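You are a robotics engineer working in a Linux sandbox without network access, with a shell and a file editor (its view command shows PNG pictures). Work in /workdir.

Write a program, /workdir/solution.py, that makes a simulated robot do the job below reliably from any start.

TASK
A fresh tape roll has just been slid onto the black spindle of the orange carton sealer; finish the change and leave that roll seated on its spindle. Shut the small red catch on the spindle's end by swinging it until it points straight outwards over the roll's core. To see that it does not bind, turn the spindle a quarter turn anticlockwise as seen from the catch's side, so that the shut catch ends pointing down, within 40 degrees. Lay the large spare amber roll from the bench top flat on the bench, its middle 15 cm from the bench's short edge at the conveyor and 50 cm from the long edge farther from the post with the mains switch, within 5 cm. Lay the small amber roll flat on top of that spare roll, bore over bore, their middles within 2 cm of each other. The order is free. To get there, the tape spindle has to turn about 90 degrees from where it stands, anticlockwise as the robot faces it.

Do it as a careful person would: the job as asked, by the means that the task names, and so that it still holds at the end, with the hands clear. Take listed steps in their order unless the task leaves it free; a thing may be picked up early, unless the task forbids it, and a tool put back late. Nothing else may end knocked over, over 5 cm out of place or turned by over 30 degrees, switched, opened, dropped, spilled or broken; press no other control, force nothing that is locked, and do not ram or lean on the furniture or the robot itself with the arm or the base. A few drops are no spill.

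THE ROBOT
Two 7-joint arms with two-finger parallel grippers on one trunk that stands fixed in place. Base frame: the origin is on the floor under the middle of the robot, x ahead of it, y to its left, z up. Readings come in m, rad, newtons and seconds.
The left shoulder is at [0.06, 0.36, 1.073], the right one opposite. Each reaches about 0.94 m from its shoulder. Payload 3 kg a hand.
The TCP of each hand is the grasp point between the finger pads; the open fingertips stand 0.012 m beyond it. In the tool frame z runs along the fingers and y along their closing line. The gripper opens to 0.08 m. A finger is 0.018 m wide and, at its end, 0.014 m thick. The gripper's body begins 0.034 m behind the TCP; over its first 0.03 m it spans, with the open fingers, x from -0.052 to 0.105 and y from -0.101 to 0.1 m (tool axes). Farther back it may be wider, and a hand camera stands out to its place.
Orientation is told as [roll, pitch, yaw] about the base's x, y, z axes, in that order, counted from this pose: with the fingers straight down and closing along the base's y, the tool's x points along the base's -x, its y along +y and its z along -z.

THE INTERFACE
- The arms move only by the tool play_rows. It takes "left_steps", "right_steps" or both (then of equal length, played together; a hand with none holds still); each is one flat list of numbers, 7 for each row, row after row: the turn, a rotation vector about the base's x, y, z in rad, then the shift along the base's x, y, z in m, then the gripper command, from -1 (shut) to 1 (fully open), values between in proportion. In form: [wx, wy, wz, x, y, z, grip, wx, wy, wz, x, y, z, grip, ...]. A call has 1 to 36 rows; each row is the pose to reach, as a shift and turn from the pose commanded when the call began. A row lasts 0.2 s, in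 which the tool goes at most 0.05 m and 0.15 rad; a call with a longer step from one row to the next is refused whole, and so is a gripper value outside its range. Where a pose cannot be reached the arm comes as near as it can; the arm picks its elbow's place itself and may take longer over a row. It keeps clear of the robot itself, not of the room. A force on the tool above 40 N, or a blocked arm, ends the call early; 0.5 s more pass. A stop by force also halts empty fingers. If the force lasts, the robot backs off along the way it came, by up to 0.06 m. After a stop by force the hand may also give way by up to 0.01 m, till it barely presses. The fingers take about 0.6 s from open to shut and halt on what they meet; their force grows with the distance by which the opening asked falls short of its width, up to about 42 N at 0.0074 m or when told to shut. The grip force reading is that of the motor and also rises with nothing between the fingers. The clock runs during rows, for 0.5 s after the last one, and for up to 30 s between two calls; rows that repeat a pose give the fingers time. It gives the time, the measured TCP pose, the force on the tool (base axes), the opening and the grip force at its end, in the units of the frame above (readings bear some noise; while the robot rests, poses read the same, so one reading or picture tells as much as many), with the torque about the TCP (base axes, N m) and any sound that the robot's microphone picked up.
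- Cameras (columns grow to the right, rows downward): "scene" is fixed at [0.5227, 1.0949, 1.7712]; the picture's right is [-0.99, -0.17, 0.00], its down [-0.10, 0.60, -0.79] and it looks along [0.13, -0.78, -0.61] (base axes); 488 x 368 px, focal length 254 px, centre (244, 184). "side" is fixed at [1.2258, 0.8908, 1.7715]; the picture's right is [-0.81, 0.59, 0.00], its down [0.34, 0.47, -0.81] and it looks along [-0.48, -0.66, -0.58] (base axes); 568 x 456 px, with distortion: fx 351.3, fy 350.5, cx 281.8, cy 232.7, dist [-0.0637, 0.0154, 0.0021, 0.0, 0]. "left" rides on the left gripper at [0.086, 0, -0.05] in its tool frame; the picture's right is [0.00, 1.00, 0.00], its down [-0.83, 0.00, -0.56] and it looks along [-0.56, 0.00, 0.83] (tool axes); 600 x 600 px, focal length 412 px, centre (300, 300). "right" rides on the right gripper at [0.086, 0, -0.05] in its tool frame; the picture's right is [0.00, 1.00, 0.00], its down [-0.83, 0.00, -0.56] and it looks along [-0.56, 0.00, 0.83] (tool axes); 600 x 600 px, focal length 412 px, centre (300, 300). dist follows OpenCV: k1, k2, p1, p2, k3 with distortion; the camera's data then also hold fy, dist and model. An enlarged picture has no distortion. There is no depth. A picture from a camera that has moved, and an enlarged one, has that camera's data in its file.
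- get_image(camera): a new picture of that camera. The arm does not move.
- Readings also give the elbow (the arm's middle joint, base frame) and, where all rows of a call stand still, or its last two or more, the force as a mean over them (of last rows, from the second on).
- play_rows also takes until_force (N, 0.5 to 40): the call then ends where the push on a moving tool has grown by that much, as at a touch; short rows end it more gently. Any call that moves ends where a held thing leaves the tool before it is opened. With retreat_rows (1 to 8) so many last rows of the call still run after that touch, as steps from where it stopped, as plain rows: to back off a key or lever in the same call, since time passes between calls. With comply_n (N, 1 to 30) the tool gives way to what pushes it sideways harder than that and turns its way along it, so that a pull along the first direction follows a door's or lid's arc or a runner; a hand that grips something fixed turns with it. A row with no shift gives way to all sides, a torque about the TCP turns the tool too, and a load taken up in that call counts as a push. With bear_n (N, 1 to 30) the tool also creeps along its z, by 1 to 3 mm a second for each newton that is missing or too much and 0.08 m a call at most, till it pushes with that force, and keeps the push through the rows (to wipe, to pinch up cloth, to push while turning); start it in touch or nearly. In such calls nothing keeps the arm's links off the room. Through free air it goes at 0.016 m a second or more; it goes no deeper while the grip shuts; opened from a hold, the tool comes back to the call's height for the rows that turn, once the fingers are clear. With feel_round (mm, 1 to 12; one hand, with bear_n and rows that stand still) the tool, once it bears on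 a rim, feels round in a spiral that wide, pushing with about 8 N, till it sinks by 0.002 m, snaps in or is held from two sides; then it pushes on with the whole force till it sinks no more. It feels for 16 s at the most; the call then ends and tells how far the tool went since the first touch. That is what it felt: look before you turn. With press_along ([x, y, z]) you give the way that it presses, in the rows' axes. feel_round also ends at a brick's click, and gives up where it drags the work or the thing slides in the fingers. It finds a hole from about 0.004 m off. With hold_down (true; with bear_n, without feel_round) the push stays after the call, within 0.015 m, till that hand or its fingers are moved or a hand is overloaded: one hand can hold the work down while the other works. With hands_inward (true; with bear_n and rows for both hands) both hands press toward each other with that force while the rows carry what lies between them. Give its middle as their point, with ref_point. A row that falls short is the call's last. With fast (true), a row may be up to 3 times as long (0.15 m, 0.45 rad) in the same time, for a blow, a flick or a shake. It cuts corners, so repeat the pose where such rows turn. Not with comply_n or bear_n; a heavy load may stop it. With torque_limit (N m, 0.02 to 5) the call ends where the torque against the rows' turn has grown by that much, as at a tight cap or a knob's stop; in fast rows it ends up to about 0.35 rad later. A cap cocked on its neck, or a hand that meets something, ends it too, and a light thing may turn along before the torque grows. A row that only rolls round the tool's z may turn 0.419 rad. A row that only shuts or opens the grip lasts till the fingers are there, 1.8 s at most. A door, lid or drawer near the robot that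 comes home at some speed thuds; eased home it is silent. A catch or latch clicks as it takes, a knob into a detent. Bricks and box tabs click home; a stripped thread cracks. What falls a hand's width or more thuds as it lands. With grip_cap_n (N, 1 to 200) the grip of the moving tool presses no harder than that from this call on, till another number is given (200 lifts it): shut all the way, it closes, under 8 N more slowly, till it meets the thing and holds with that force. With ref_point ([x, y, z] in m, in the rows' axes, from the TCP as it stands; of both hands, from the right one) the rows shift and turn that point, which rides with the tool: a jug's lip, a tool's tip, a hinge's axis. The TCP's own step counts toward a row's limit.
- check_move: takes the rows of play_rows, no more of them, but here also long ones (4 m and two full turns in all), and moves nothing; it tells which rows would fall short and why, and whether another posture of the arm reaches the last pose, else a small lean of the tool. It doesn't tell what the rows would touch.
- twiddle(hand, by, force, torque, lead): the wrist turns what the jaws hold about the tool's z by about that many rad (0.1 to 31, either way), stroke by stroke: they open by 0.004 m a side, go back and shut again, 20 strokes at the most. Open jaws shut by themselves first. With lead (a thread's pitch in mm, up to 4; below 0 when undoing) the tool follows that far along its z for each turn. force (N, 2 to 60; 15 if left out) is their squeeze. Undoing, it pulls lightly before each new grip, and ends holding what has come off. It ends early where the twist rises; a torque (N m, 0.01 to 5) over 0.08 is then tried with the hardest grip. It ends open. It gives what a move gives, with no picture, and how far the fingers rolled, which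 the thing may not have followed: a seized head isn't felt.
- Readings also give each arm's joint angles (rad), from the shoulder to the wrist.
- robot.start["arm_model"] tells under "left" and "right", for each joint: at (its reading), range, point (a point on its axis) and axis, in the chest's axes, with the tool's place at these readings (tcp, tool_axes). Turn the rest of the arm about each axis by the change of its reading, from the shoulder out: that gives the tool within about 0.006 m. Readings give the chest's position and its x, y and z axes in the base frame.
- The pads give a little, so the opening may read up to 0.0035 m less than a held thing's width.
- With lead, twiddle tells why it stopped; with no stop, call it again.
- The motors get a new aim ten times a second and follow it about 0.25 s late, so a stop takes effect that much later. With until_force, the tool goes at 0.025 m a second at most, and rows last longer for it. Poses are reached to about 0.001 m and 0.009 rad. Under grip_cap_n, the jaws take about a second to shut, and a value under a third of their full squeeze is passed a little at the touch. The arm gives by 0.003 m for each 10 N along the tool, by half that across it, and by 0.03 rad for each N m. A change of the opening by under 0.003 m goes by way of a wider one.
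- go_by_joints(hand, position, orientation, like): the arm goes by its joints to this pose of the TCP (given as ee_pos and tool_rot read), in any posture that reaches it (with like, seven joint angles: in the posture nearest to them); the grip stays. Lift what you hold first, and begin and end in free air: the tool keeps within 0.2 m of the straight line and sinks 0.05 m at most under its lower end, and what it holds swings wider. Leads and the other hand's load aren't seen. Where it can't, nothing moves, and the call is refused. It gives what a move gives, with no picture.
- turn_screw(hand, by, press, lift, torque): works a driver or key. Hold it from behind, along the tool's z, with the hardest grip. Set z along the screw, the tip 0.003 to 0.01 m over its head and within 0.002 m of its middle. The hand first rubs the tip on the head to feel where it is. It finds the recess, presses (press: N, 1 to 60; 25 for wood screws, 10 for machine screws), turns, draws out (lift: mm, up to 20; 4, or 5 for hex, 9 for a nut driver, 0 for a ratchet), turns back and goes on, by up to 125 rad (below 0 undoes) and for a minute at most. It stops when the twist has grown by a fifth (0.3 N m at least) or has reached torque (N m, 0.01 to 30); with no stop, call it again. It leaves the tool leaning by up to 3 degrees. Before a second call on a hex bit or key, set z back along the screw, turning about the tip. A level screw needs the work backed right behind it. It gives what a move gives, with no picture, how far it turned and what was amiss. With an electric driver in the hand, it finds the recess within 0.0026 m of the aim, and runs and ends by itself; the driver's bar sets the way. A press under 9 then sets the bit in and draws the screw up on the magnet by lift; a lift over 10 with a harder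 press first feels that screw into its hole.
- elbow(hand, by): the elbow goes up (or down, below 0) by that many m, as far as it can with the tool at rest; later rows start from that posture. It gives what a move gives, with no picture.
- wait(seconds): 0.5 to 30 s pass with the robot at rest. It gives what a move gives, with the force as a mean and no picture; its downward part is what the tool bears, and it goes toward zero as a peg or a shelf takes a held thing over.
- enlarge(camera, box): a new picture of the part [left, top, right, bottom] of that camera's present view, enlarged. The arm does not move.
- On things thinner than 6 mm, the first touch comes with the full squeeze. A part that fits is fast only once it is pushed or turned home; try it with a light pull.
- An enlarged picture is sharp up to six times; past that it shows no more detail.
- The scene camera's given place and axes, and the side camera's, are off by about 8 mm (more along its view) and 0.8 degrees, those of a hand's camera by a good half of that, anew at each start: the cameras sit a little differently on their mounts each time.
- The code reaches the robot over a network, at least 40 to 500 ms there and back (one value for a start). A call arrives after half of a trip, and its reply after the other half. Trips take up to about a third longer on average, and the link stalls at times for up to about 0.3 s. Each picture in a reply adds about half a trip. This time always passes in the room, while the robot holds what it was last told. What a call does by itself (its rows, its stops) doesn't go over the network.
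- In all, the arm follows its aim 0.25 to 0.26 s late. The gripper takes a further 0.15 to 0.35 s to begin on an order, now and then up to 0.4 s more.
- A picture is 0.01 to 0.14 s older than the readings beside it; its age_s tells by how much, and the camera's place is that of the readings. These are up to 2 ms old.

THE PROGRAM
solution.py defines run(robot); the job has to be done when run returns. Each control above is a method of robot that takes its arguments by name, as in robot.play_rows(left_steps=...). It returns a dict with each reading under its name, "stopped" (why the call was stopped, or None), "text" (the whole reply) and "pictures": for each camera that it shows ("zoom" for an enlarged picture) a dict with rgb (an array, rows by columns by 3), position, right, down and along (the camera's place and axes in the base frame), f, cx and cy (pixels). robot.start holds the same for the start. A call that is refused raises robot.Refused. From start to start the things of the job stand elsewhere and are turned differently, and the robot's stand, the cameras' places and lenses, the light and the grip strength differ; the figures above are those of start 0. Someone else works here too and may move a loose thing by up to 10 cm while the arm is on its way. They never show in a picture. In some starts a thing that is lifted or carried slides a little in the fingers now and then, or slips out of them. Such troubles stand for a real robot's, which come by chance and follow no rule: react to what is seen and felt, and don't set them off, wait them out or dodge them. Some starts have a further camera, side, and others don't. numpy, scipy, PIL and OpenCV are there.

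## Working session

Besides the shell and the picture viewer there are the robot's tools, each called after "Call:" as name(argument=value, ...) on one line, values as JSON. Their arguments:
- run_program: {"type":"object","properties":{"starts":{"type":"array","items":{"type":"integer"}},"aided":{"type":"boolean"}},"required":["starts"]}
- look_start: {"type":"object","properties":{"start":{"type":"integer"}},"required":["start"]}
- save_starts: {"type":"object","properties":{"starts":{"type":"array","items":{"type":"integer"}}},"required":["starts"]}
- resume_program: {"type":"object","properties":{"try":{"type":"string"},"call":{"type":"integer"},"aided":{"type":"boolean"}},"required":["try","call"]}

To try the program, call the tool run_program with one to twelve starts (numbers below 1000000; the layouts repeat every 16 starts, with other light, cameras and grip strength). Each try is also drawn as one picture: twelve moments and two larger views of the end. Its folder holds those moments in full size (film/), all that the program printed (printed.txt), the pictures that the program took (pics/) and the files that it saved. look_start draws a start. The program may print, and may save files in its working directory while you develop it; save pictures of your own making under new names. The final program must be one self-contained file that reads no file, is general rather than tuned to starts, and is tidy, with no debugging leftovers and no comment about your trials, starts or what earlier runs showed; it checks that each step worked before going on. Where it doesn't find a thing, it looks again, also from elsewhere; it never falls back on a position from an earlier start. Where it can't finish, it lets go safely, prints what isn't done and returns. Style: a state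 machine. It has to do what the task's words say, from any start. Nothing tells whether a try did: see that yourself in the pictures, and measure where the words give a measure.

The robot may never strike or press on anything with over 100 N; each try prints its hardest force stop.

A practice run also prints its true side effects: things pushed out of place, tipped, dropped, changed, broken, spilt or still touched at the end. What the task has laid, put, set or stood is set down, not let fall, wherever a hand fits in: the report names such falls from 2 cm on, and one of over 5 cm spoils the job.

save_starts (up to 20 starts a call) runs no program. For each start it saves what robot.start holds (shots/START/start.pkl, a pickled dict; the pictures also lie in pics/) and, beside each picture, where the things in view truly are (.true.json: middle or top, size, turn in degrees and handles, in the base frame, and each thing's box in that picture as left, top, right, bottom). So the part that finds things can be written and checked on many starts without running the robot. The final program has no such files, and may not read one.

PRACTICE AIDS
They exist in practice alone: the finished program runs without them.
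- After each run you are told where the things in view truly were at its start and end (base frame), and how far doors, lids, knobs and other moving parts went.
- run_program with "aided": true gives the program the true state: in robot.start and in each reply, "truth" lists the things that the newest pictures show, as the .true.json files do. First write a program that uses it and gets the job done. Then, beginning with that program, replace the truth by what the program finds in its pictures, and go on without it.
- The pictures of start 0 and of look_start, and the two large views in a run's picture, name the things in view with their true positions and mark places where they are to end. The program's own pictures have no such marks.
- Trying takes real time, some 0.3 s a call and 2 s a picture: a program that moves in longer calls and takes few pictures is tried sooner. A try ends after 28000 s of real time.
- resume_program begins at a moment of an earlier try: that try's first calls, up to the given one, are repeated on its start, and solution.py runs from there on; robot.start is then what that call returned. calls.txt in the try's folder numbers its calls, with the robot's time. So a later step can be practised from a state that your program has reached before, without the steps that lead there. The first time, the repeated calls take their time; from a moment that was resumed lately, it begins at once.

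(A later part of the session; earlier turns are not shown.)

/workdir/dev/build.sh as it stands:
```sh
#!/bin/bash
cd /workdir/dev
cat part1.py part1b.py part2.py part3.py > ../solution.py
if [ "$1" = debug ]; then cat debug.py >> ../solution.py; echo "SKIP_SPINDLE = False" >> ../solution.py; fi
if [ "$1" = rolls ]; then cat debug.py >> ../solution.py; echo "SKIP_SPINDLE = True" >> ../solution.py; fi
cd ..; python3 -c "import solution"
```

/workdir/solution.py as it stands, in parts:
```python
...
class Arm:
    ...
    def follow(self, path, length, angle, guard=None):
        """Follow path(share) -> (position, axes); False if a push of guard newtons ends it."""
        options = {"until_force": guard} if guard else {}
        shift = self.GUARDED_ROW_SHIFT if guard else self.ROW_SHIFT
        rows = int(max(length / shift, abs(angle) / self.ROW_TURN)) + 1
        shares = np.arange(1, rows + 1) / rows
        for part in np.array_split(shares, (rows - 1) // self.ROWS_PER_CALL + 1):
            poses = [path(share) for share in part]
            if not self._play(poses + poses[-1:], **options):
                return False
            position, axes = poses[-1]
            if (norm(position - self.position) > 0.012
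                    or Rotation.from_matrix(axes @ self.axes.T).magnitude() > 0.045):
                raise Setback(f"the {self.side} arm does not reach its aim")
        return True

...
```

Call:
run_program(starts=[300000,311121,322242,333363,344484,355605,366726,377847,388968,400089,411210,422331])

```text
start 300000: the program ran to its end; ended at 264 s after 118 calls; force stops 1, the hardest at 40 N; side effects: none; picture: runs/037_start300000/film.png
truly, at the start (base frame, m): tape roll catch middle [0.775, -0.359, 1.318], turned to 100.0 degrees (shut 0.0, open 120.0); tape spindle middle [0.824, -0.379, 1.311], turned to 0.0 degrees (shut 0.0, open 360.0); spare machine tape roll middle [0.635, 0.425, 0.74], turned -23.0 degrees; hand tape roll middle [0.666, 0.633, 0.74], turned -2.0 degrees; mains isolator middle [0.267, 0.07, 1.125], turned to 45.0 degrees (shut -45.0, open 45.0)
truly, at the end (base frame, m): tape roll catch middle [0.775, -0.379, 1.281], turned to -0.0 degrees (shut 0.0, open 120.0); tape spindle middle [0.824, -0.379, 1.311], turned to 89.9 degrees (shut 0.0, open 360.0); spare machine tape roll middle [0.885, 0.467, 0.74], turned -24.0 degrees; hand tape roll middle [0.886, 0.467, 0.788], turned 2.0 degrees; large tape roll middle [0.823, -0.38, 1.309], turned 90.0 degrees; pressure wheel middle [0.676, -0.416, 0.946], turned to 0.0 degrees (shut 0.0, open 360.0); steel roller middle [0.804, 0.28, 0.691], turned to 0.0 degrees (shut 0.0, open 360.0); sprung roller arm middle [0.816, -0.486, 0.99], slid to -0.0 (shut 0.0, open 0.02); pressure wheel middle [0.676, -0.536, 0.946], turned to 0.0 degrees (shut 0.0, open 360.0); tape applying roller middle [0.819, -0.496, 0.976], turned to 0.0 degrees (shut 0.0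, open 360.0); steel roller middle [0.804, 0.215, 0.691], turned to 0.0 degrees (shut 0.0, open 360.0)
truly, parts that move: tape roll catch turns from 0 (shut) to 120 (open) degrees: 100 at the start, 0 to 100.8 on the way, -0 at the end; tape spindle turns from 0 (shut) to 360 (open) degrees: 0 at the start, -0.1 to 89.9 on the way, 89.9 at the end; mains isolator turns from -45 (shut) to 45 (open) degrees: 45 at the start, 45 to 45 on the way, 45 at the end; pressure wheel turns from 0 (shut) to 360 (open) degrees: 0 at the start, 0 to 0 on the way, 0 at the end; pressure wheel turns from 0 (shut) to 360 (open) degrees: 0 at the start, 0 to 0 on the way, 0 at the end; tape applying roller turns from 0 (shut) to 360 (open) degrees: 0 at the start, 0 to 0 on the way, 0 at the end; sprung roller arm slides from 0 (shut) to 20 (open) mm: -0 at the start, -0 to -0 on the way, -0 at the end; pressure wheel turns from 0 (shut) to 360 (open) degrees: 0 at the start, 0 to 0 on the way, 0 at the end

start 311121: the program ran to its end; ended at 258 s after 118 calls; force stops 0; side effects: none; picture: runs/037_start311121/film.png
truly, at the start (base frame, m): tape roll catch middle [0.825, -0.359, 1.318], turned to 100.0 degrees (shut 0.0, open 120.0); tape spindle middle [0.874, -0.379, 1.311], turned to 0.0 degrees (shut 0.0, open 360.0); spare machine tape roll middle [0.66, 0.408, 0.74], turned 98.0 degrees; hand tape roll middle [0.694, 0.685, 0.74], turned -37.0 degrees; mains isolator middle [0.317, 0.07, 1.125], turned to 45.0 degrees (shut -45.0, open 45.0)
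truly, at the end (base frame, m): tape roll catch middle [0.825, -0.378, 1.281], turned to -0.0 degrees (shut 0.0, open 120.0); tape spindle middle [0.874, -0.379, 1.311], turned to 87.1 degrees (shut 0.0, open 360.0); spare machine tape roll middle [0.917, 0.464, 0.74], turned 100.0 degrees; hand tape roll middle [0.916, 0.464, 0.788], turned -40.0 degrees; large tape roll middle [0.873, -0.38, 1.309], turned 90.0 degrees; steel roller middle [0.854, 0.28, 0.691], turned to 0.0 degrees (shut 0.0, open 360.0); pressure wheel middle [0.726, -0.416, 0.946], turned to 0.0 degrees (shut 0.0, open 360.0); steel roller middle [0.854, 0.215, 0.691], turned to 0.0 degrees (shut 0.0, open 360.0)
truly, parts that move: tape roll catch turns from 0 (shut) to 120 (open) degrees: 100 at the start, -0 to 100.6 on the way, -0 at the end; tape spindle turns from 0 (shut) to 360 (open) degrees: 0 at the start, -0.3 to 87.1 on the way, 87.1 at the end; mains isolator turns from -45 (shut) to 45 (open) degrees: 45 at the start, 45 to 45 on the way, 45 at the end; pressure wheel turns from 0 (shut) to 360 (open) degrees: 0 at the start, 0 to 0 on the way, 0 at the end; pressure wheel turns from 0 (shut) to 360 (open) degrees: 0 at the start, 0 to 0 on the way, 0 at the end; pressure wheel turns from 0 (shut) to 360 (open) degrees: 0 at the start, 0 to 0 on the way, 0 at the end; sprung roller arm slides from 0 (shut) to 20 (open) mm: -0 at the start, -0 to -0 on the way, -0 at the end; tape applying roller turns from 0 (shut) to 360 (open) degrees: 0 at the start, 0 to 0 on the way, 0 at the end

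start 322242: the program ran to its end; ended at 257 s after 116 calls; force stops 0; side effects: none; picture: runs/037_start322242/film.png
truly, at the start (base frame, m): tape roll catch middle [0.775, -0.409, 1.318], turned to 100.0 degrees (shut 0.0, open 120.0); tape spindle middle [0.824, -0.429, 1.311], turned to 0.0 degrees (shut 0.0, open 360.0); spare machine tape roll middle [0.683, 0.355, 0.74], turned -82.0 degrees; hand tape roll middle [0.594, 0.567, 0.74], turned -164.0 degrees; mains isolator middle [0.267, 0.02, 1.125], turned to 45.0 degrees (shut -45.0, open 45.0)
truly, at the end (base frame, m): tape roll catch middle [0.775, -0.43, 1.281], turned to 0.1 degrees (shut 0.0, open 120.0); tape spindle middle [0.824, -0.429, 1.311], turned to 90.7 degrees (shut 0.0, open 360.0); spare machine tape roll middle [0.879, 0.419, 0.74], turned -79.0 degrees; hand tape roll middle [0.879, 0.42, 0.788], turned -166.0 degrees; large tape roll middle [0.823, -0.43, 1.309], turned 90.0 degrees; pressure wheel middle [0.676, -0.466, 0.946], turned to 0.0 degrees (shut 0.0, open 360.0); steel roller middle [0.804, 0.23, 0.691], turned to 0.0 degrees (shut 0.0, open 360.0); sprung roller arm middle [0.816, -0.536, 0.99], slid to -0.0 (shut 0.0, open 0.02); pressure wheel middle [0.676, -0.586, 0.946], turned to 0.0 degrees (shut 0.0, open 360.0); tape applying roller middle [0.819, -0.546, 0.976], turned to 0.0 degrees (shut 0.0, open 360.0); steel roller middle [0.804, 0.165, 0.691], turned to 0.0 degrees (shut 0.0, open 360.0)
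truly, parts that move: tape roll catch turns from 0 (shut) to 120 (open) degrees: 100 at the start, -0 to 100.2 on the way, 0.1 at the end; tape spindle turns from 0 (shut) to 360 (open) degrees: 0 at the start, 0 to 90.7 on the way, 90.7 at the end; mains isolator turns from -45 (shut) to 45 (open) degrees: 45 at the start, 45 to 45 on the way, 45 at the end; pressure wheel turns from 0 (shut) to 360 (open) degrees: 0 at the start, 0 to 0 on the way, 0 at the end; pressure wheel turns from 0 (shut) to 360 (open) degrees: 0 at the start, 0 to 0 on the way, 0 at the end; sprung roller arm slides from 0 (shut) to 20 (open) mm: -0 at the start, -0 to -0 on the way, -0 at the end; tape applying roller turns from 0 (shut) to 360 (open) degrees: 0 at the start, 0 to 0 on the way, 0 at the end; pressure wheel turns from 0 (shut) to 360 (open) degrees: 0 at the start, 0 to 0 on the way, 0 at the end

start 333363: the program ran to its end; ended at 265 s after 117 calls; force stops 0; side effects: none; picture: runs/037_start333363/film.png
truly, at the start (base frame, m): tape roll catch middle [0.775, -0.409, 1.318], turned to 100.0 degrees (shut 0.0, open 120.0); tape spindle middle [0.824, -0.429, 1.311], turned to 0.0 degrees (shut 0.0, open 360.0); spare machine tape roll middle [0.644, 0.413, 0.74], turned 107.0 degrees; hand tape roll middle [0.691, 0.655, 0.74], turned 26.0 degrees; mains isolator middle [0.267, 0.02, 1.125], turned to 45.0 degrees (shut -45.0, open 45.0)
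truly, at the end (base frame, m): tape roll catch middle [0.775, -0.43, 1.281], turned to -0.0 degrees (shut 0.0, open 120.0); tape spindle middle [0.824, -0.429, 1.311], turned to 90.7 degrees (shut 0.0, open 360.0); spare machine tape roll middle [0.879, 0.419, 0.74], turned 106.0 degrees; hand tape roll middle [0.879, 0.419, 0.788], turned 27.0 degrees; large tape roll middle [0.823, -0.43, 1.309], turned 90.0 degrees; pressure wheel middle [0.676, -0.466, 0.946], turned to 0.0 degrees (shut 0.0, open 360.0); steel roller middle [0.804, 0.23, 0.691], turned to 0.0 degrees (shut 0.0, open 360.0); pressure wheel middle [0.676, -0.586, 0.946], turned to 0.0 degrees (shut 0.0, open 360.0); tape applying roller middle [0.819, -0.546, 0.976], turned to 0.0 degrees (shut 0.0, open 360.0); steel roller middle [0.804, 0.165, 0.691], turned to 0.0 degrees (shut 0.0, open 360.0)
truly, parts that move: tape roll catch turns from 0 (shut) to 120 (open) degrees: 100 at the start, -0 to 100 on the way, -0 at the end; tape spindle turns from 0 (shut) to 360 (open) degrees: 0 at the start, 0 to 90.7 on the way, 90.7 at the end; mains isolator turns from -45 (shut) to 45 (open) degrees: 45 at the start, 45 to 45 on the way, 45 at the end; pressure wheel turns from 0 (shut) to 360 (open) degrees: 0 at the start, 0 to 0 on the way, 0 at the end; pressure wheel turns from 0 (shut) to 360 (open) degrees: 0 at the start, 0 to 0 on the way, 0 at the end; tape applying roller turns from 0 (shut) to 360 (open) degrees: 0 at the start, 0 to 0 on the way, 0 at the end; sprung roller arm slides from 0 (shut) to 20 (open) mm: -0 at the start, -0 to -0 on the way, -0 at the end; pressure wheel turns from 0 (shut) to 360 (open) degrees: 0 at the start, 0 to 0 on the way, 0 at the end

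start 344484: the program ran to its end; ended at 237 s after 121 calls; force stops 0; side effects: none; picture: runs/037_start344484/film.png
truly, at the start (base frame, m): tape roll catch middle [0.825, -0.359, 1.318], turned to 100.0 degrees (shut 0.0, open 120.0); tape spindle middle [0.874, -0.379, 1.311], turned to 0.0 degrees (shut 0.0, open 360.0); spare machine tape roll middle [0.733, 0.422, 0.74], turned 54.0 degrees; hand tape roll middle [0.654, 0.664, 0.74], turned 69.0 degrees; mains isolator middle [0.317, 0.07, 1.125], turned to 45.0 degrees (shut -45.0, open 45.0)
truly, at the end (base frame, m): tape roll catch middle [0.825, -0.379, 1.281], turned to -0.0 degrees (shut 0.0, open 120.0); tape spindle middle [0.874, -0.379, 1.311], turned to 89.7 degrees (shut 0.0, open 360.0); spare machine tape roll middle [0.918, 0.464, 0.74], turned 56.0 degrees; hand tape roll middle [0.918, 0.463, 0.788], turned 70.0 degrees; large tape roll middle [0.873, -0.38, 1.309], turned 90.0 degrees; pressure wheel middle [0.726, -0.416, 0.946], turned to 0.0 degrees (shut 0.0, open 360.0); steel roller middle [0.854, 0.28, 0.691], turned to 0.0 degrees (shut 0.0, open 360.0); steel roller middle [0.854, 0.215, 0.691], turned to 0.0 degrees (shut 0.0, open 360.0)
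truly, parts that move: tape roll catch turns from 0 (shut) to 120 (open) degrees: 100 at the start, -0 to 100.3 on the way, -0 at the end; tape spindle turns from 0 (shut) to 360 (open) degrees: 0 at the start, 0 to 89.7 on the way, 89.7 at the end; mains isolator turns from -45 (shut) to 45 (open) degrees: 45 at the start, 45 to 45 on the way, 45 at the end; pressure wheel turns from 0 (shut) to 360 (open) degrees: 0 at the start, 0 to 0 on the way, 0 at the end; pressure wheel turns from 0 (shut) to 360 (open) degrees: 0 at the start, 0 to 0 on the way, 0 at the end; pressure wheel turns from 0 (shut) to 360 (open) degrees: 0 at the start, 0 to 0 on the way, 0 at the end; pressure wheel turns from 0 (shut) to 360 (open) degrees: 0 at the start, 0 to 0 on the way, 0 at the end; sprung roller arm slides from 0 (shut) to 20 (open) mm: -0 at the start, -0 to -0 on the way, -0 at the end

start 355605: the program ran to its end; ended at 230 s after 120 calls; force stops 0; side effects: none; picture: runs/037_start355605/film.png
truly, at the start (base frame, m): tape roll catch middle [0.775, -0.408, 1.318], turned to 100.0 degrees (shut 0.0, open 120.0); tape spindle middle [0.824, -0.429, 1.311], turned to 0.0 degrees (shut 0.0, open 360.0); spare machine tape roll middle [0.751, 0.445, 0.74], turned 180.0 degrees; hand tape roll middle [0.628, 0.674, 0.74], turned 52.0 degrees; mains isolator middle [0.267, 0.02, 1.125], turned to 45.0 degrees (shut -45.0, open 45.0)
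truly, at the end (base frame, m): tape roll catch middle [0.775, -0.43, 1.281], turned to -0.0 degrees (shut 0.0, open 120.0); tape spindle middle [0.824, -0.429, 1.311], turned to 90.9 degrees (shut 0.0, open 360.0); spare machine tape roll middle [0.884, 0.417, 0.74], turned 180.0 degrees; hand tape roll middle [0.883, 0.416, 0.788], turned 56.0 degrees; large tape roll middle [0.823, -0.429, 1.309], turned 90.0 degrees; steel roller middle [0.804, 0.23, 0.691], turned to 0.0 degrees (shut 0.0, open 360.0); pressure wheel middle [0.676, -0.585, 0.946], turned to 0.0 degrees (shut 0.0, open 360.0); tape applying roller middle [0.819, -0.545, 0.976], turned to 0.0 degrees (shut 0.0, open 360.0); steel roller middle [0.804, 0.165, 0.691], turned to 0.0 degrees (shut 0.0, open 360.0)
truly, parts that move: tape roll catch turns from 0 (shut) to 120 (open) degrees: 100 at the start, 0 to 100.9 on the way, -0 at the end; tape spindle turns from 0 (shut) to 360 (open) degrees: 0 at the start, 0 to 90.9 on the way, 90.9 at the end; mains isolator turns from -45 (shut) to 45 (open) degrees: 45 at the start, 45 to 45 on the way, 45 at the end; pressure wheel turns from 0 (shut) to 360 (open) degrees: 0 at the start, 0 to 0 on the way, 0 at the end; pressure wheel turns from 0 (shut) to 360 (open) degrees: 0 at the start, 0 to 0 on the way, 0 at the end; pressure wheel turns from 0 (shut) to 360 (open) degrees: 0 at the start, 0 to 0 on the way, 0 at the end; tape applying roller turns from 0 (shut) to 360 (open) degrees: 0 at the start, 0 to 0 on the way, 0 at the end; sprung roller arm slides from 0 (shut) to 20 (open) mm: -0 at the start, -0 to -0 on the way, -0 at the end

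start 366726: the program ran to its end; ended at 249 s after 118 calls; force stops 0; side effects: none; picture: runs/037_start366726/film.png
truly, at the start (base frame, m): tape roll catch middle [0.825, -0.409, 1.318], turned to 100.0 degrees (shut 0.0, open 120.0); tape spindle middle [0.874, -0.429, 1.311], turned to 0.0 degrees (shut 0.0, open 360.0); spare machine tape roll middle [0.694, 0.502, 0.74], turned -50.0 degrees; hand tape roll middle [0.708, 0.752, 0.74], turned -177.0 degrees; mains isolator middle [0.317, 0.02, 1.125], turned to 45.0 degrees (shut -45.0, open 45.0)
truly, at the end (base frame, m): tape roll catch middle [0.825, -0.43, 1.281], turned to -0.0 degrees (shut 0.0, open 120.0); tape spindle middle [0.874, -0.429, 1.311], turned to 90.6 degrees (shut 0.0, open 360.0); spare machine tape roll middle [0.923, 0.413, 0.74], turned -46.0 degrees; hand tape roll middle [0.922, 0.413, 0.788], turned 143.0 degrees; large tape roll middle [0.872, -0.43, 1.309], turned 90.0 degrees; steel roller middle [0.854, 0.23, 0.691], turned to 0.0 degrees (shut 0.0, open 360.0); pressure wheel middle [0.726, -0.466, 0.946], turned to 0.0 degrees (shut 0.0, open 360.0); pressure wheel middle [0.726, -0.586, 0.946], turned to 0.0 degrees (shut 0.0, open 360.0); steel roller middle [0.854, 0.165, 0.691], turned to 0.0 degrees (shut 0.0, open 360.0)
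truly, parts that move: tape roll catch turns from 0 (shut) to 120 (open) degrees: 100 at the start, -0 to 100.3 on the way, -0 at the end; tape spindle turns from 0 (shut) to 360 (open) degrees: 0 at the start, -0.1 to 90.6 on the way, 90.6 at the end; mains isolator turns from -45 (shut) to 45 (open) degrees: 45 at the start, 45 to 45 on the way, 45 at the end; pressure wheel turns from 0 (shut) to 360 (open) degrees: 0 at the start, 0 to 0 on the way, 0 at the end; pressure wheel turns from 0 (shut) to 360 (open) degrees: 0 at the start, 0 to 0 on the way, 0 at the end; pressure wheel turns from 0 (shut) to 360 (open) degrees: 0 at the start, 0 to 0 on the way, 0 at the end; sprung roller arm slides from 0 (shut) to 20 (open) mm: -0 at the start, -0 to -0 on the way, -0 at the end; tape applying roller turns from 0 (shut) to 360 (open) degrees: 0 at the start, 0 to 0 on the way, 0 at the end

start 377847: the program ran to its end; ended at 270 s after 118 calls; force stops 0; side effects: none; picture: runs/037_start377847/film.png
truly, at the start (base frame, m): tape roll catch middle [0.775, -0.408, 1.318], turned to 100.0 degrees (shut 0.0, open 120.0); tape spindle middle [0.824, -0.429, 1.311], turned to 0.0 degrees (shut 0.0, open 360.0); spare machine tape roll middle [0.681, 0.453, 0.74], turned -80.0 degrees; hand tape roll middle [0.665, 0.735, 0.74], turned 168.0 degrees; mains isolator middle [0.267, 0.02, 1.125], turned to 45.0 degrees (shut -45.0, open 45.0)
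truly, at the end (base frame, m): tape roll catch middle [0.775, -0.429, 1.281], turned to 0.0 degrees (shut 0.0, open 120.0); tape spindle middle [0.824, -0.429, 1.311], turned to 90.5 degrees (shut 0.0, open 360.0); spare machine tape roll middle [0.881, 0.417, 0.74], turned -77.0 degrees; hand tape roll middle [0.88, 0.416, 0.788], turned 159.0 degrees; large tape roll middle [0.823, -0.429, 1.309], turned 90.0 degrees; pressure wheel middle [0.676, -0.466, 0.946], turned to 0.0 degrees (shut 0.0, open 360.0); steel roller middle [0.804, 0.23, 0.691], turned to 0.0 degrees (shut 0.0, open 360.0); steel roller middle [0.804, 0.165, 0.691], turned to 0.0 degrees (shut 0.0, open 360.0)
truly, parts that move: tape roll catch turns from 0 (shut) to 120 (open) degrees: 100 at the start, -0 to 100.9 on the way, 0 at the end; tape spindle turns from 0 (shut) to 360 (open) degrees: 0 at the start, 0 to 90.5 on the way, 90.5 at the end; mains isolator turns from -45 (shut) to 45 (open) degrees: 45 at the start, 45 to 45 on the way, 45 at the end; pressure wheel turns from 0 (shut) to 360 (open) degrees: 0 at the start, 0 to 0 on the way, 0 at the end; pressure wheel turns from 0 (shut) to 360 (open) degrees: 0 at the start, 0 to 0 on the way, 0 at the end; pressure wheel turns from 0 (shut) to 360 (open) degrees: 0 at the start, 0 to 0 on the way, 0 at the end; pressure wheel turns from 0 (shut) to 360 (open) degrees: 0 at the start, 0 to 0 on the way, 0 at the end; sprung roller arm slides from 0 (shut) to 20 (open) mm: -0 at the start, -0 to -0 on the way, -0 at the end

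start 388968: the program ran to its end; ended at 261 s after 118 calls; force stops 0; side effects: none; picture: runs/037_start388968/film.png
truly, at the start (base frame, m): tape roll catch middle [0.775, -0.409, 1.318], turned to 100.0 degrees (shut 0.0, open 120.0); tape spindle middle [0.824, -0.429, 1.311], turned to 0.0 degrees (shut 0.0, open 360.0); spare machine tape roll middle [0.66, 0.484, 0.74], turned -35.0 degrees; hand tape roll middle [0.613, 0.731, 0.74], turned -135.0 degrees; mains isolator middle [0.267, 0.02, 1.125], turned to 45.0 degrees (shut -45.0, open 45.0)
truly, at the end (base frame, m): tape roll catch middle [0.775, -0.43, 1.281], turned to -0.0 degrees (shut 0.0, open 120.0); tape spindle middle [0.824, -0.429, 1.311], turned to 90.8 degrees (shut 0.0, open 360.0); spare machine tape roll middle [0.878, 0.416, 0.74], turned -36.0 degrees; hand tape roll middle [0.878, 0.417, 0.788], turned -130.0 degrees; large tape roll middle [0.823, -0.43, 1.309], turned 90.0 degrees; steel roller middle [0.804, 0.23, 0.691], turned to 0.0 degrees (shut 0.0, open 360.0); steel roller middle [0.804, 0.165, 0.691], turned to 0.0 degrees (shut 0.0, open 360.0)
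truly, parts that move: tape roll catch turns from 0 (shut) to 120 (open) degrees: 100 at the start, -0 to 100 on the way, -0 at the end; tape spindle turns from 0 (shut) to 360 (open) degrees: 0 at the start, 0 to 90.8 on the way, 90.8 at the end; mains isolator turns from -45 (shut) to 45 (open) degrees: 45 at the start, 45 to 45 on the way, 45 at the end; pressure wheel turns from 0 (shut) to 360 (open) degrees: 0 at the start, 0 to 0 on the way, 0 at the end; pressure wheel turns from 0 (shut) to 360 (open) degrees: 0 at the start, 0 to 0 on the way, 0 at the end; sprung roller arm slides from 0 (shut) to 20 (open) mm: -0 at the start, -0 to -0 on the way, -0 at the end; tape applying roller turns from 0 (shut) to 360 (open) degrees: 0 at the start, 0 to 0 on the way, 0 at the end; pressure wheel turns from 0 (shut) to 360 (open) degrees: 0 at the start, 0 to 0 on the way, 0 at the end

start 400089: the program ran to its end; ended at 230 s after 119 calls; force stops 0; side effects: none; picture: runs/037_start400089/film.png
truly, at the start (base frame, m): tape roll catch middle [0.775, -0.408, 1.318], turned to 100.0 degrees (shut 0.0, open 120.0); tape spindle middle [0.824, -0.429, 1.311], turned to 0.0 degrees (shut 0.0, open 360.0); spare machine tape roll middle [0.658, 0.377, 0.74], turned 90.0 degrees; hand tape roll middle [0.589, 0.58, 0.74], turned 95.0 degrees
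truly, at the end (base frame, m): tape roll catch middle [0.775, -0.429, 1.281], turned to -0.0 degrees (shut 0.0, open 120.0); tape spindle middle [0.824, -0.429, 1.311], turned to 90.2 degrees (shut 0.0, open 360.0); spare machine tape roll middle [0.878, 0.418, 0.74], turned 88.0 degrees; hand tape roll middle [0.88, 0.419, 0.788], turned 98.0 degrees; large tape roll middle [0.823, -0.429, 1.309], turned 90.0 degrees; pressure wheel middle [0.676, -0.466, 0.946], turned to 0.0 degrees (shut 0.0, open 360.0); steel roller middle [0.804, 0.23, 0.691], turned to 0.0 degrees (shut 0.0, open 360.0); sprung roller arm middle [0.816, -0.536, 0.99], slid to -0.0 (shut 0.0, open 0.02); pressure wheel middle [0.676, -0.585, 0.946], turned to 0.0 degrees (shut 0.0, open 360.0); tape applying roller middle [0.819, -0.545, 0.976], turned to 0.0 degrees (shut 0.0, open 360.0); steel roller middle [0.804, 0.165, 0.691], turned to 0.0 degrees (shut 0.0, open 360.0)
truly, parts that move: tape roll catch turns from 0 (shut) to 120 (open) degrees: 100 at the start, -0 to 100 on the way, -0 at the end; tape spindle turns from 0 (shut) to 360 (open) degrees: 0 at the start, -0.2 to 90.2 on the way, 90.2 at the end; pressure wheel turns from 0 (shut) to 360 (open) degrees: 0 at the start, 0 to 0 on the way, 0 at the end; pressure wheel turns from 0 (shut) to 360 (open) degrees: 0 at the start, 0 to 0 on the way, 0 at the end; sprung roller arm slides from 0 (shut) to 20 (open) mm: -0 at the start, -0 to -0 on the way, -0 at the end; tape applying roller turns from 0 (shut) to 360 (open) degrees: 0 at the start, 0 to 0 on the way, 0 at the end; pressure wheel turns from 0 (shut) to 360 (open) degrees: 0 at the start, 0 to 0 on the way, 0 at the end; pressure wheel turns from 0 (shut) to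 360 (open) degrees: 0 at the start, 0 to 0 on the way, 0 at the end

start 411210: the program ran to its end; ended at 227 s after 117 calls; force stops 0; side effects: none; picture: runs/037_start411210/film.png
truly, at the start (base frame, m): tape roll catch middle [0.775, -0.358, 1.318], turned to 100.0 degrees (shut 0.0, open 120.0); tape spindle middle [0.824, -0.379, 1.311], turned to 0.0 degrees (shut 0.0, open 360.0); spare machine tape roll middle [0.722, 0.446, 0.74], turned -129.0 degrees; hand tape roll middle [0.76, 0.713, 0.74], turned 96.0 degrees; mains isolator middle [0.267, 0.07, 1.125], turned to 45.0 degrees (shut -45.0, open 45.0)
truly, at the end (base frame, m): tape roll catch middle [0.775, -0.379, 1.281], turned to -0.0 degrees (shut 0.0, open 120.0); tape spindle middle [0.824, -0.379, 1.311], turned to 90.5 degrees (shut 0.0, open 360.0); spare machine tape roll middle [0.876, 0.47, 0.74], turned -126.0 degrees; hand tape roll middle [0.875, 0.47, 0.788], turned 96.0 degrees; large tape roll middle [0.823, -0.379, 1.309], turned 90.0 degrees; pressure wheel middle [0.676, -0.416, 0.946], turned to 0.0 degrees (shut 0.0, open 360.0); steel roller middle [0.804, 0.28, 0.691], turned to 0.0 degrees (shut 0.0, open 360.0); pressure wheel middle [0.676, -0.535, 0.946], turned to 0.0 degrees (shut 0.0, open 360.0); tape applying roller middle [0.819, -0.495, 0.976], turned to 0.0 degrees (shut 0.0, open 360.0); steel roller middle [0.804, 0.215, 0.691], turned to 0.0 degrees (shut 0.0, open 360.0)
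truly, parts that move: tape roll catch turns from 0 (shut) to 120 (open) degrees: 100 at the start, -0 to 100 on the way, -0 at the end; tape spindle turns from 0 (shut) to 360 (open) degrees: 0 at the start, 0 to 90.5 on the way, 90.5 at the end; mains isolator turns from -45 (shut) to 45 (open) degrees: 45 at the start, 45 to 45 on the way, 45 at the end; pressure wheel turns from 0 (shut) to 360 (open) degrees: 0 at the start, 0 to 0 on the way, 0 at the end; pressure wheel turns from 0 (shut) to 360 (open) degrees: 0 at the start, 0 to 0 on the way, 0 at the end; tape applying roller turns from 0 (shut) to 360 (open) degrees: 0 at the start, 0 to 0 on the way, 0 at the end; sprung roller arm slides from 0 (shut) to 20 (open) mm: -0 at the start, -0 to -0 on the way, -0 at the end; pressure wheel turns from 0 (shut) to 360 (open) degrees: 0 at the start, 0 to 0 on the way, 0 at the end

start 422331: the program ran to its end; ended at 283 s after 118 calls; force stops 0; side effects: none; picture: runs/037_start422331/film.png
truly, at the start (base frame, m): tape roll catch middle [0.775, -0.409, 1.318], turned to 100.0 degrees (shut 0.0, open 120.0); tape spindle middle [0.824, -0.429, 1.311], turned to 0.0 degrees (shut 0.0, open 360.0); spare machine tape roll middle [0.712, 0.459, 0.74], turned -160.0 degrees; hand tape roll middle [0.611, 0.708, 0.74], turned 164.0 degrees; mains isolator middle [0.267, 0.02, 1.125], turned to 45.0 degrees (shut -45.0, open 45.0)
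truly, at the end (base frame, m): tape roll catch middle [0.775, -0.429, 1.281], turned to 0.1 degrees (shut 0.0, open 120.0); tape spindle middle [0.824, -0.429, 1.311], turned to 89.7 degrees (shut 0.0, open 360.0); spare machine tape roll middle [0.875, 0.415, 0.74], turned -157.0 degrees; hand tape roll middle [0.874, 0.414, 0.788], turned 163.0 degrees; large tape roll middle [0.823, -0.43, 1.309], turned 90.0 degrees; pressure wheel middle [0.676, -0.466, 0.946], turned to 0.0 degrees (shut 0.0, open 360.0); steel roller middle [0.804, 0.23, 0.691], turned to 0.0 degrees (shut 0.0, open 360.0); pressure wheel middle [0.676, -0.586, 0.946], turned to 0.0 degrees (shut 0.0, open 360.0); steel roller middle [0.804, 0.165, 0.691], turned to 0.0 degrees (shut 0.0, open 360.0)
truly, parts that move: tape roll catch turns from 0 (shut) to 120 (open) degrees: 100 at the start, -0 to 100.1 on the way, 0.1 at the end; tape spindle turns from 0 (shut) to 360 (open) degrees: 0 at the start, 0 to 89.7 on the way, 89.7 at the end; mains isolator turns from -45 (shut) to 45 (open) degrees: 45 at the start, 45 to 45 on the way, 45 at the end; pressure wheel turns from 0 (shut) to 360 (open) degrees: 0 at the start, 0 to 0 on the way, 0 at the end; pressure wheel turns from 0 (shut) to 360 (open) degrees: 0 at the start, 0 to 0 on the way, 0 at the end; tape applying roller turns from 0 (shut) to 360 (open) degrees: 0 at the start, 0 to 0 on the way, 0 at the end; pressure wheel turns from 0 (shut) to 360 (open) degrees: 0 at the start, 0 to 0 on the way, 0 at the end; sprung roller arm slides from 0 (shut) to 20 (open) mm: -0 at the start, -0 to -0 on the way, -0 at the end
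```

```bash
cd /workdir && cp solution.py dev/good_037.py && cat runs/037_*/printed.txt; python3 - <<'E'
def seq(d):
    c=[l.split() for l in open(f'/workdir/runs/{d}/calls.txt')]
    return [(int(b[0]),round(float(b[1])-float(a[1]),1),b[3][:2]) for a,b in zip(c,c[1:])]
for d in ('037_start300000',):
    print(' '.join(f'{n}:{t}' if k=='pl' else f'{n}{k}' for n,t,k in seq(d)))
E
dev/build.sh debug
```

```text
2:3.7 3go 4:1.2 5ge 6:3.0 7ge 8:3.6 9ge 10:3.2 11ge 12:5.4 13ge 14:4.1 15ge 16:3.4 17ge 18:4.9 19ge 20:3.0 21:3.3 22:2.0 23:1.7 24:1.7 25:6.4 26:1.3 27:4.6 28:1.9 29:1.6 30:2.9 31ge 32:4.8 33ge 34:3.6 35:3.3 36:2.1 37:2.1 38:1.7 39:2.0 40:1.3 41:4.2 42:1.9 43:1.6 44:3.3 45ge 46:4.8 47ge 48:2.1 49:3.2 50ge 51:5.7 52ge 53:3.4 54ge 55:3.4 56ge 57:4.6 58ge 59:2.6 60ge 61:7.5 62ge 63go 64ge 65:4.9 66:4.7 67ge 68:1.8 69:2.5 70ge 71:2.3 72:2.0 73:1.9 74:1.3 75ge 76:1.7 77ge 78:2.1 79ge 80:6.4 81:6.0 82ge 83:1.6 84:1.2 85:2.1 86:2.8 87:2.5 88:2.6 89ge 90go 91ge 92:4.9 93:4.4 94ge 95:1.8 96:2.5 97ge 98:2.2 99:1.9 100:2.1 101:1.2 102ge 103:2.1 104ge 105:5.1 106ge 107:3.3 108ge 109:5.1 110:4.7 111ge 112:2.3 113:1.2 114:1.9 115:2.8 116:2.3 117:1.7 118ge
```

Call:
run_program(starts=[300000], aided=true)

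```text
start 300000: the program ran to its end; ended at 260 s after 116 calls; force stops 0; side effects: none; picture: runs/038_start300000/film.png
truly, at the start (base frame, m): tape roll catch middle [0.775, -0.359, 1.318], turned to 100.0 degrees (shut 0.0, open 120.0); tape spindle middle [0.824, -0.379, 1.311], turned to 0.0 degrees (shut 0.0, open 360.0); spare machine tape roll middle [0.635, 0.425, 0.74], turned -23.0 degrees; hand tape roll middle [0.666, 0.633, 0.74], turned -2.0 degrees; mains isolator middle [0.267, 0.07, 1.125], turned to 45.0 degrees (shut -45.0, open 45.0)
truly, at the end (base frame, m): tape roll catch middle [0.775, -0.379, 1.281], turned to 0.0 degrees (shut 0.0, open 120.0); tape spindle middle [0.824, -0.379, 1.311], turned to 89.2 degrees (shut 0.0, open 360.0); spare machine tape roll middle [0.877, 0.468, 0.74], turned -23.0 degrees; hand tape roll middle [0.879, 0.47, 0.788], turned 2.0 degrees; large tape roll middle [0.823, -0.38, 1.309], turned 90.0 degrees; pressure wheel middle [0.676, -0.416, 0.946], turned to 0.0 degrees (shut 0.0, open 360.0); steel roller middle [0.804, 0.28, 0.691], turned to 0.0 degrees (shut 0.0, open 360.0); sprung roller arm middle [0.816, -0.486, 0.99], slid to -0.0 (shut 0.0, open 0.02); pressure wheel middle [0.676, -0.536, 0.946], turned to 0.0 degrees (shut 0.0, open 360.0); tape applying roller middle [0.819, -0.496, 0.976], turned to 0.0 degrees (shut 0.0, open 360.0); steel roller middle [0.804, 0.215, 0.691], turned to 0.0 degrees (shut 0.0, open 360.0)
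truly, parts that move: tape roll catch turns from 0 (shut) to 120 (open) degrees: 100 at the start, 0 to 100 on the way, 0 at the end; tape spindle turns from 0 (shut) to 360 (open) degrees: 0 at the start, 0 to 89.2 on the way, 89.2 at the end; mains isolator turns from -45 (shut) to 45 (open) degrees: 45 at the start, 45 to 45 on the way, 45 at the end; pressure wheel turns from 0 (shut) to 360 (open) degrees: 0 at the start, 0 to 0 on the way, 0 at the end; pressure wheel turns from 0 (shut) to 360 (open) degrees: 0 at the start, 0 to 0 on the way, 0 at the end; tape applying roller turns from 0 (shut) to 360 (open) degrees: 0 at the start, 0 to 0 on the way, 0 at the end; sprung roller arm slides from 0 (shut) to 20 (open) mm: -0 at the start, -0 to -0 on the way, -0 at the end; pressure wheel turns from 0 (shut) to 360 (open) degrees: 0 at the start, 0 to 0 on the way, 0 at the end
```

```bash
cd /workdir && cp dev/good_037.py solution.py; f=runs/038_start300000/log.txt; grep -E "^      [lr] " $f | sed -E "s/ q \[[^]]*\]//; s/until_force/uf/" | python3 -c "
import sys,re
for l in sys.stdin:
    F=[float(x) for x in re.search(r'F \[([^]]*)\]',l).group(1).split(',')]
    if sum(x*x for x in F)**.5>5 or 'stopped' in l: print(l.strip()[:190])"
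```

```text
l 185.2 25 {'uf': 25} [0.8249, 0.5173, 0.7572] F [-1.5, 0.6, -8.4] M [0.02, 0.3, -0.24] gap 0.0689 22.8
l 187.2 21 {'uf': 6.52} [0.8259, 0.5172, 0.7548] F [-0.2, -0.7, -8.6] M [0.04, 0.1, -0.04] gap 0.0689 22.3 stopped in row 3 (left hand): the force on the tool changed by as much as was asked
l 188.5 2 {} [0.8259, 0.5176, 0.7538] F [-1.1, 1.8, -5.5] M [-0.37, -0.28, -0.08] gap 0.0689 22.3
l 249.7 21 {'uf': 4.39} [0.8447, 0.5003, 0.799] F [1.2, -0.2, -2.6] M [0.02, 0.05, 0.03] gap 0.0176 23.8 stopped in row 6 (left hand): the force on the tool changed by as much as was asked; 
```

```bash
cd /workdir && cat > solution.py <<'E'
def run(robot):
    s = robot.start
    print(s.get('stopped'), [s.get('right_' + k) for k in ('ee_pos', 'ft_force', 'moment', 'finger_gap', 'finger_force')])
E
grep -E "^      r " runs/038_start300000/log.txt | sed -E "s/ q \[[^]]*\]//; s/until_force/uf/" | sed -n 11,17p | cut -c1-140
```

```text
      r 48.3 12 {'uf': 5} [0.7657, -0.3587, 1.3175] F [-0.1, -0.4, -0.2] M [-0.01, 0.01, 0.02] gap 0.0223 0.1  
      r 50.4 4 {} [0.7656, -0.3587, 1.3175] F [-0.4, -0.3, -0.4] M [0.01, 0.03, 0.04] gap 0.012 0.1  
      r 52.0 4 {} [0.7656, -0.3587, 1.3175] F [0.2, -0.6, -0.1] M [0.01, 0.01, 0.0] gap 0.008 0.1  
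      r 54.2 4 {} [0.7657, -0.3585, 1.3176] F [0.4, 0.3, -0.5] M [0.0, 0.1, 0.01] gap 0.006 4.7  
      r 56.3 4 {} [0.7657, -0.3585, 1.3176] F [-0.4, -0.9, 0.1] M [0.01, 0.32, 0.04] gap 0.0059 24.0  
      r 57.5 2 {} [0.7657, -0.3585, 1.3176] F [0.1, 0.4, 0.2] M [-0.02, -0.33, -0.08] gap 0.0059 24.5  
      r 62.2 19 {'uf': 18} [0.7656, -0.3503, 1.3101] F [1.3, -0.4, 1.1] M [0.01, 0.01, -0.31] gap 0.0059 24.1  ['heard: click']
```

Call:
resume_program(try="037_start300000", call=25)

```text
start 300000: the program ran to its end; ended at 55 s after 0 calls; force stops 0; side effects: roll catch is still touched; picture: runs/039_start300000/film.png
truly, at the start (base frame, m): tape roll catch middle [0.775, -0.359, 1.318], turned to 100.0 degrees (shut 0.0, open 120.0); tape spindle middle [0.824, -0.379, 1.311], turned to 0.0 degrees (shut 0.0, open 360.0); spare machine tape roll middle [0.635, 0.425, 0.74], turned -23.0 degrees; hand tape roll middle [0.666, 0.633, 0.74], turned -2.0 degrees; mains isolator middle [0.267, 0.07, 1.125], turned to 45.0 degrees (shut -45.0, open 45.0)
truly, at the end (base frame, m): tape roll catch middle [0.775, -0.359, 1.318], turned to 100.8 degrees (shut 0.0, open 120.0); tape spindle middle [0.824, -0.379, 1.311], turned to 0.0 degrees (shut 0.0, open 360.0); spare machine tape roll middle [0.635, 0.425, 0.74], turned -23.0 degrees; hand tape roll middle [0.666, 0.633, 0.74], turned -2.0 degrees; large tape roll middle [0.823, -0.379, 1.309], turned 90.0 degrees; tape applying roller middle [0.819, -0.496, 0.976], turned to 0.0 degrees (shut 0.0, open 360.0); pressure wheel middle [0.676, -0.416, 0.946], turned to 0.0 degrees (shut 0.0, open 360.0); pressure wheel middle [0.676, -0.536, 0.946], turned to 0.0 degrees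 (shut 0.0, open 360.0)
truly, parts that move: tape roll catch turns from 0 (shut) to 120 (open) degrees: 100 at the start, 100 to 100.8 on the way, 100.8 at the end; tape spindle turns from 0 (shut) to 360 (open) degrees: 0 at the start, 0 to 0 on the way, 0 at the end; mains isolator turns from -45 (shut) to 45 (open) degrees: 45 at the start, 45 to 45 on the way, 45 at the end; pressure wheel turns from 0 (shut) to 360 (open) degrees: 0 at the start, 0 to 0 on the way, 0 at the end; pressure wheel turns from 0 (shut) to 360 (open) degrees: 0 at the start, 0 to 0 on the way, 0 at the end; tape applying roller turns from 0 (shut) to 360 (open) degrees: 0 at the start, 0 to 0 on the way, 0 at the end; pressure wheel turns from 0 (shut) to 360 (open) degrees: 0 at the start, 0 to 0 on the way, 0 at the end
None [[0.7647, -0.3586, 1.3176], [0.3, -0.4, -0.2], [-0.01, 0.25, 0.09], 0.0061, 23.8]
```

```bash
cd /workdir && cp dev/good_037.py solution.py
```

```text
(no output)
```

```bash
cd /workdir && cmp solution.py dev/good_037.py && echo same && wc -l solution.py && grep -n -i -E "truth|open\(|pickle|debug|imwrite|\.save" solution.py | head
```

```text
same
1142 solution.py
```

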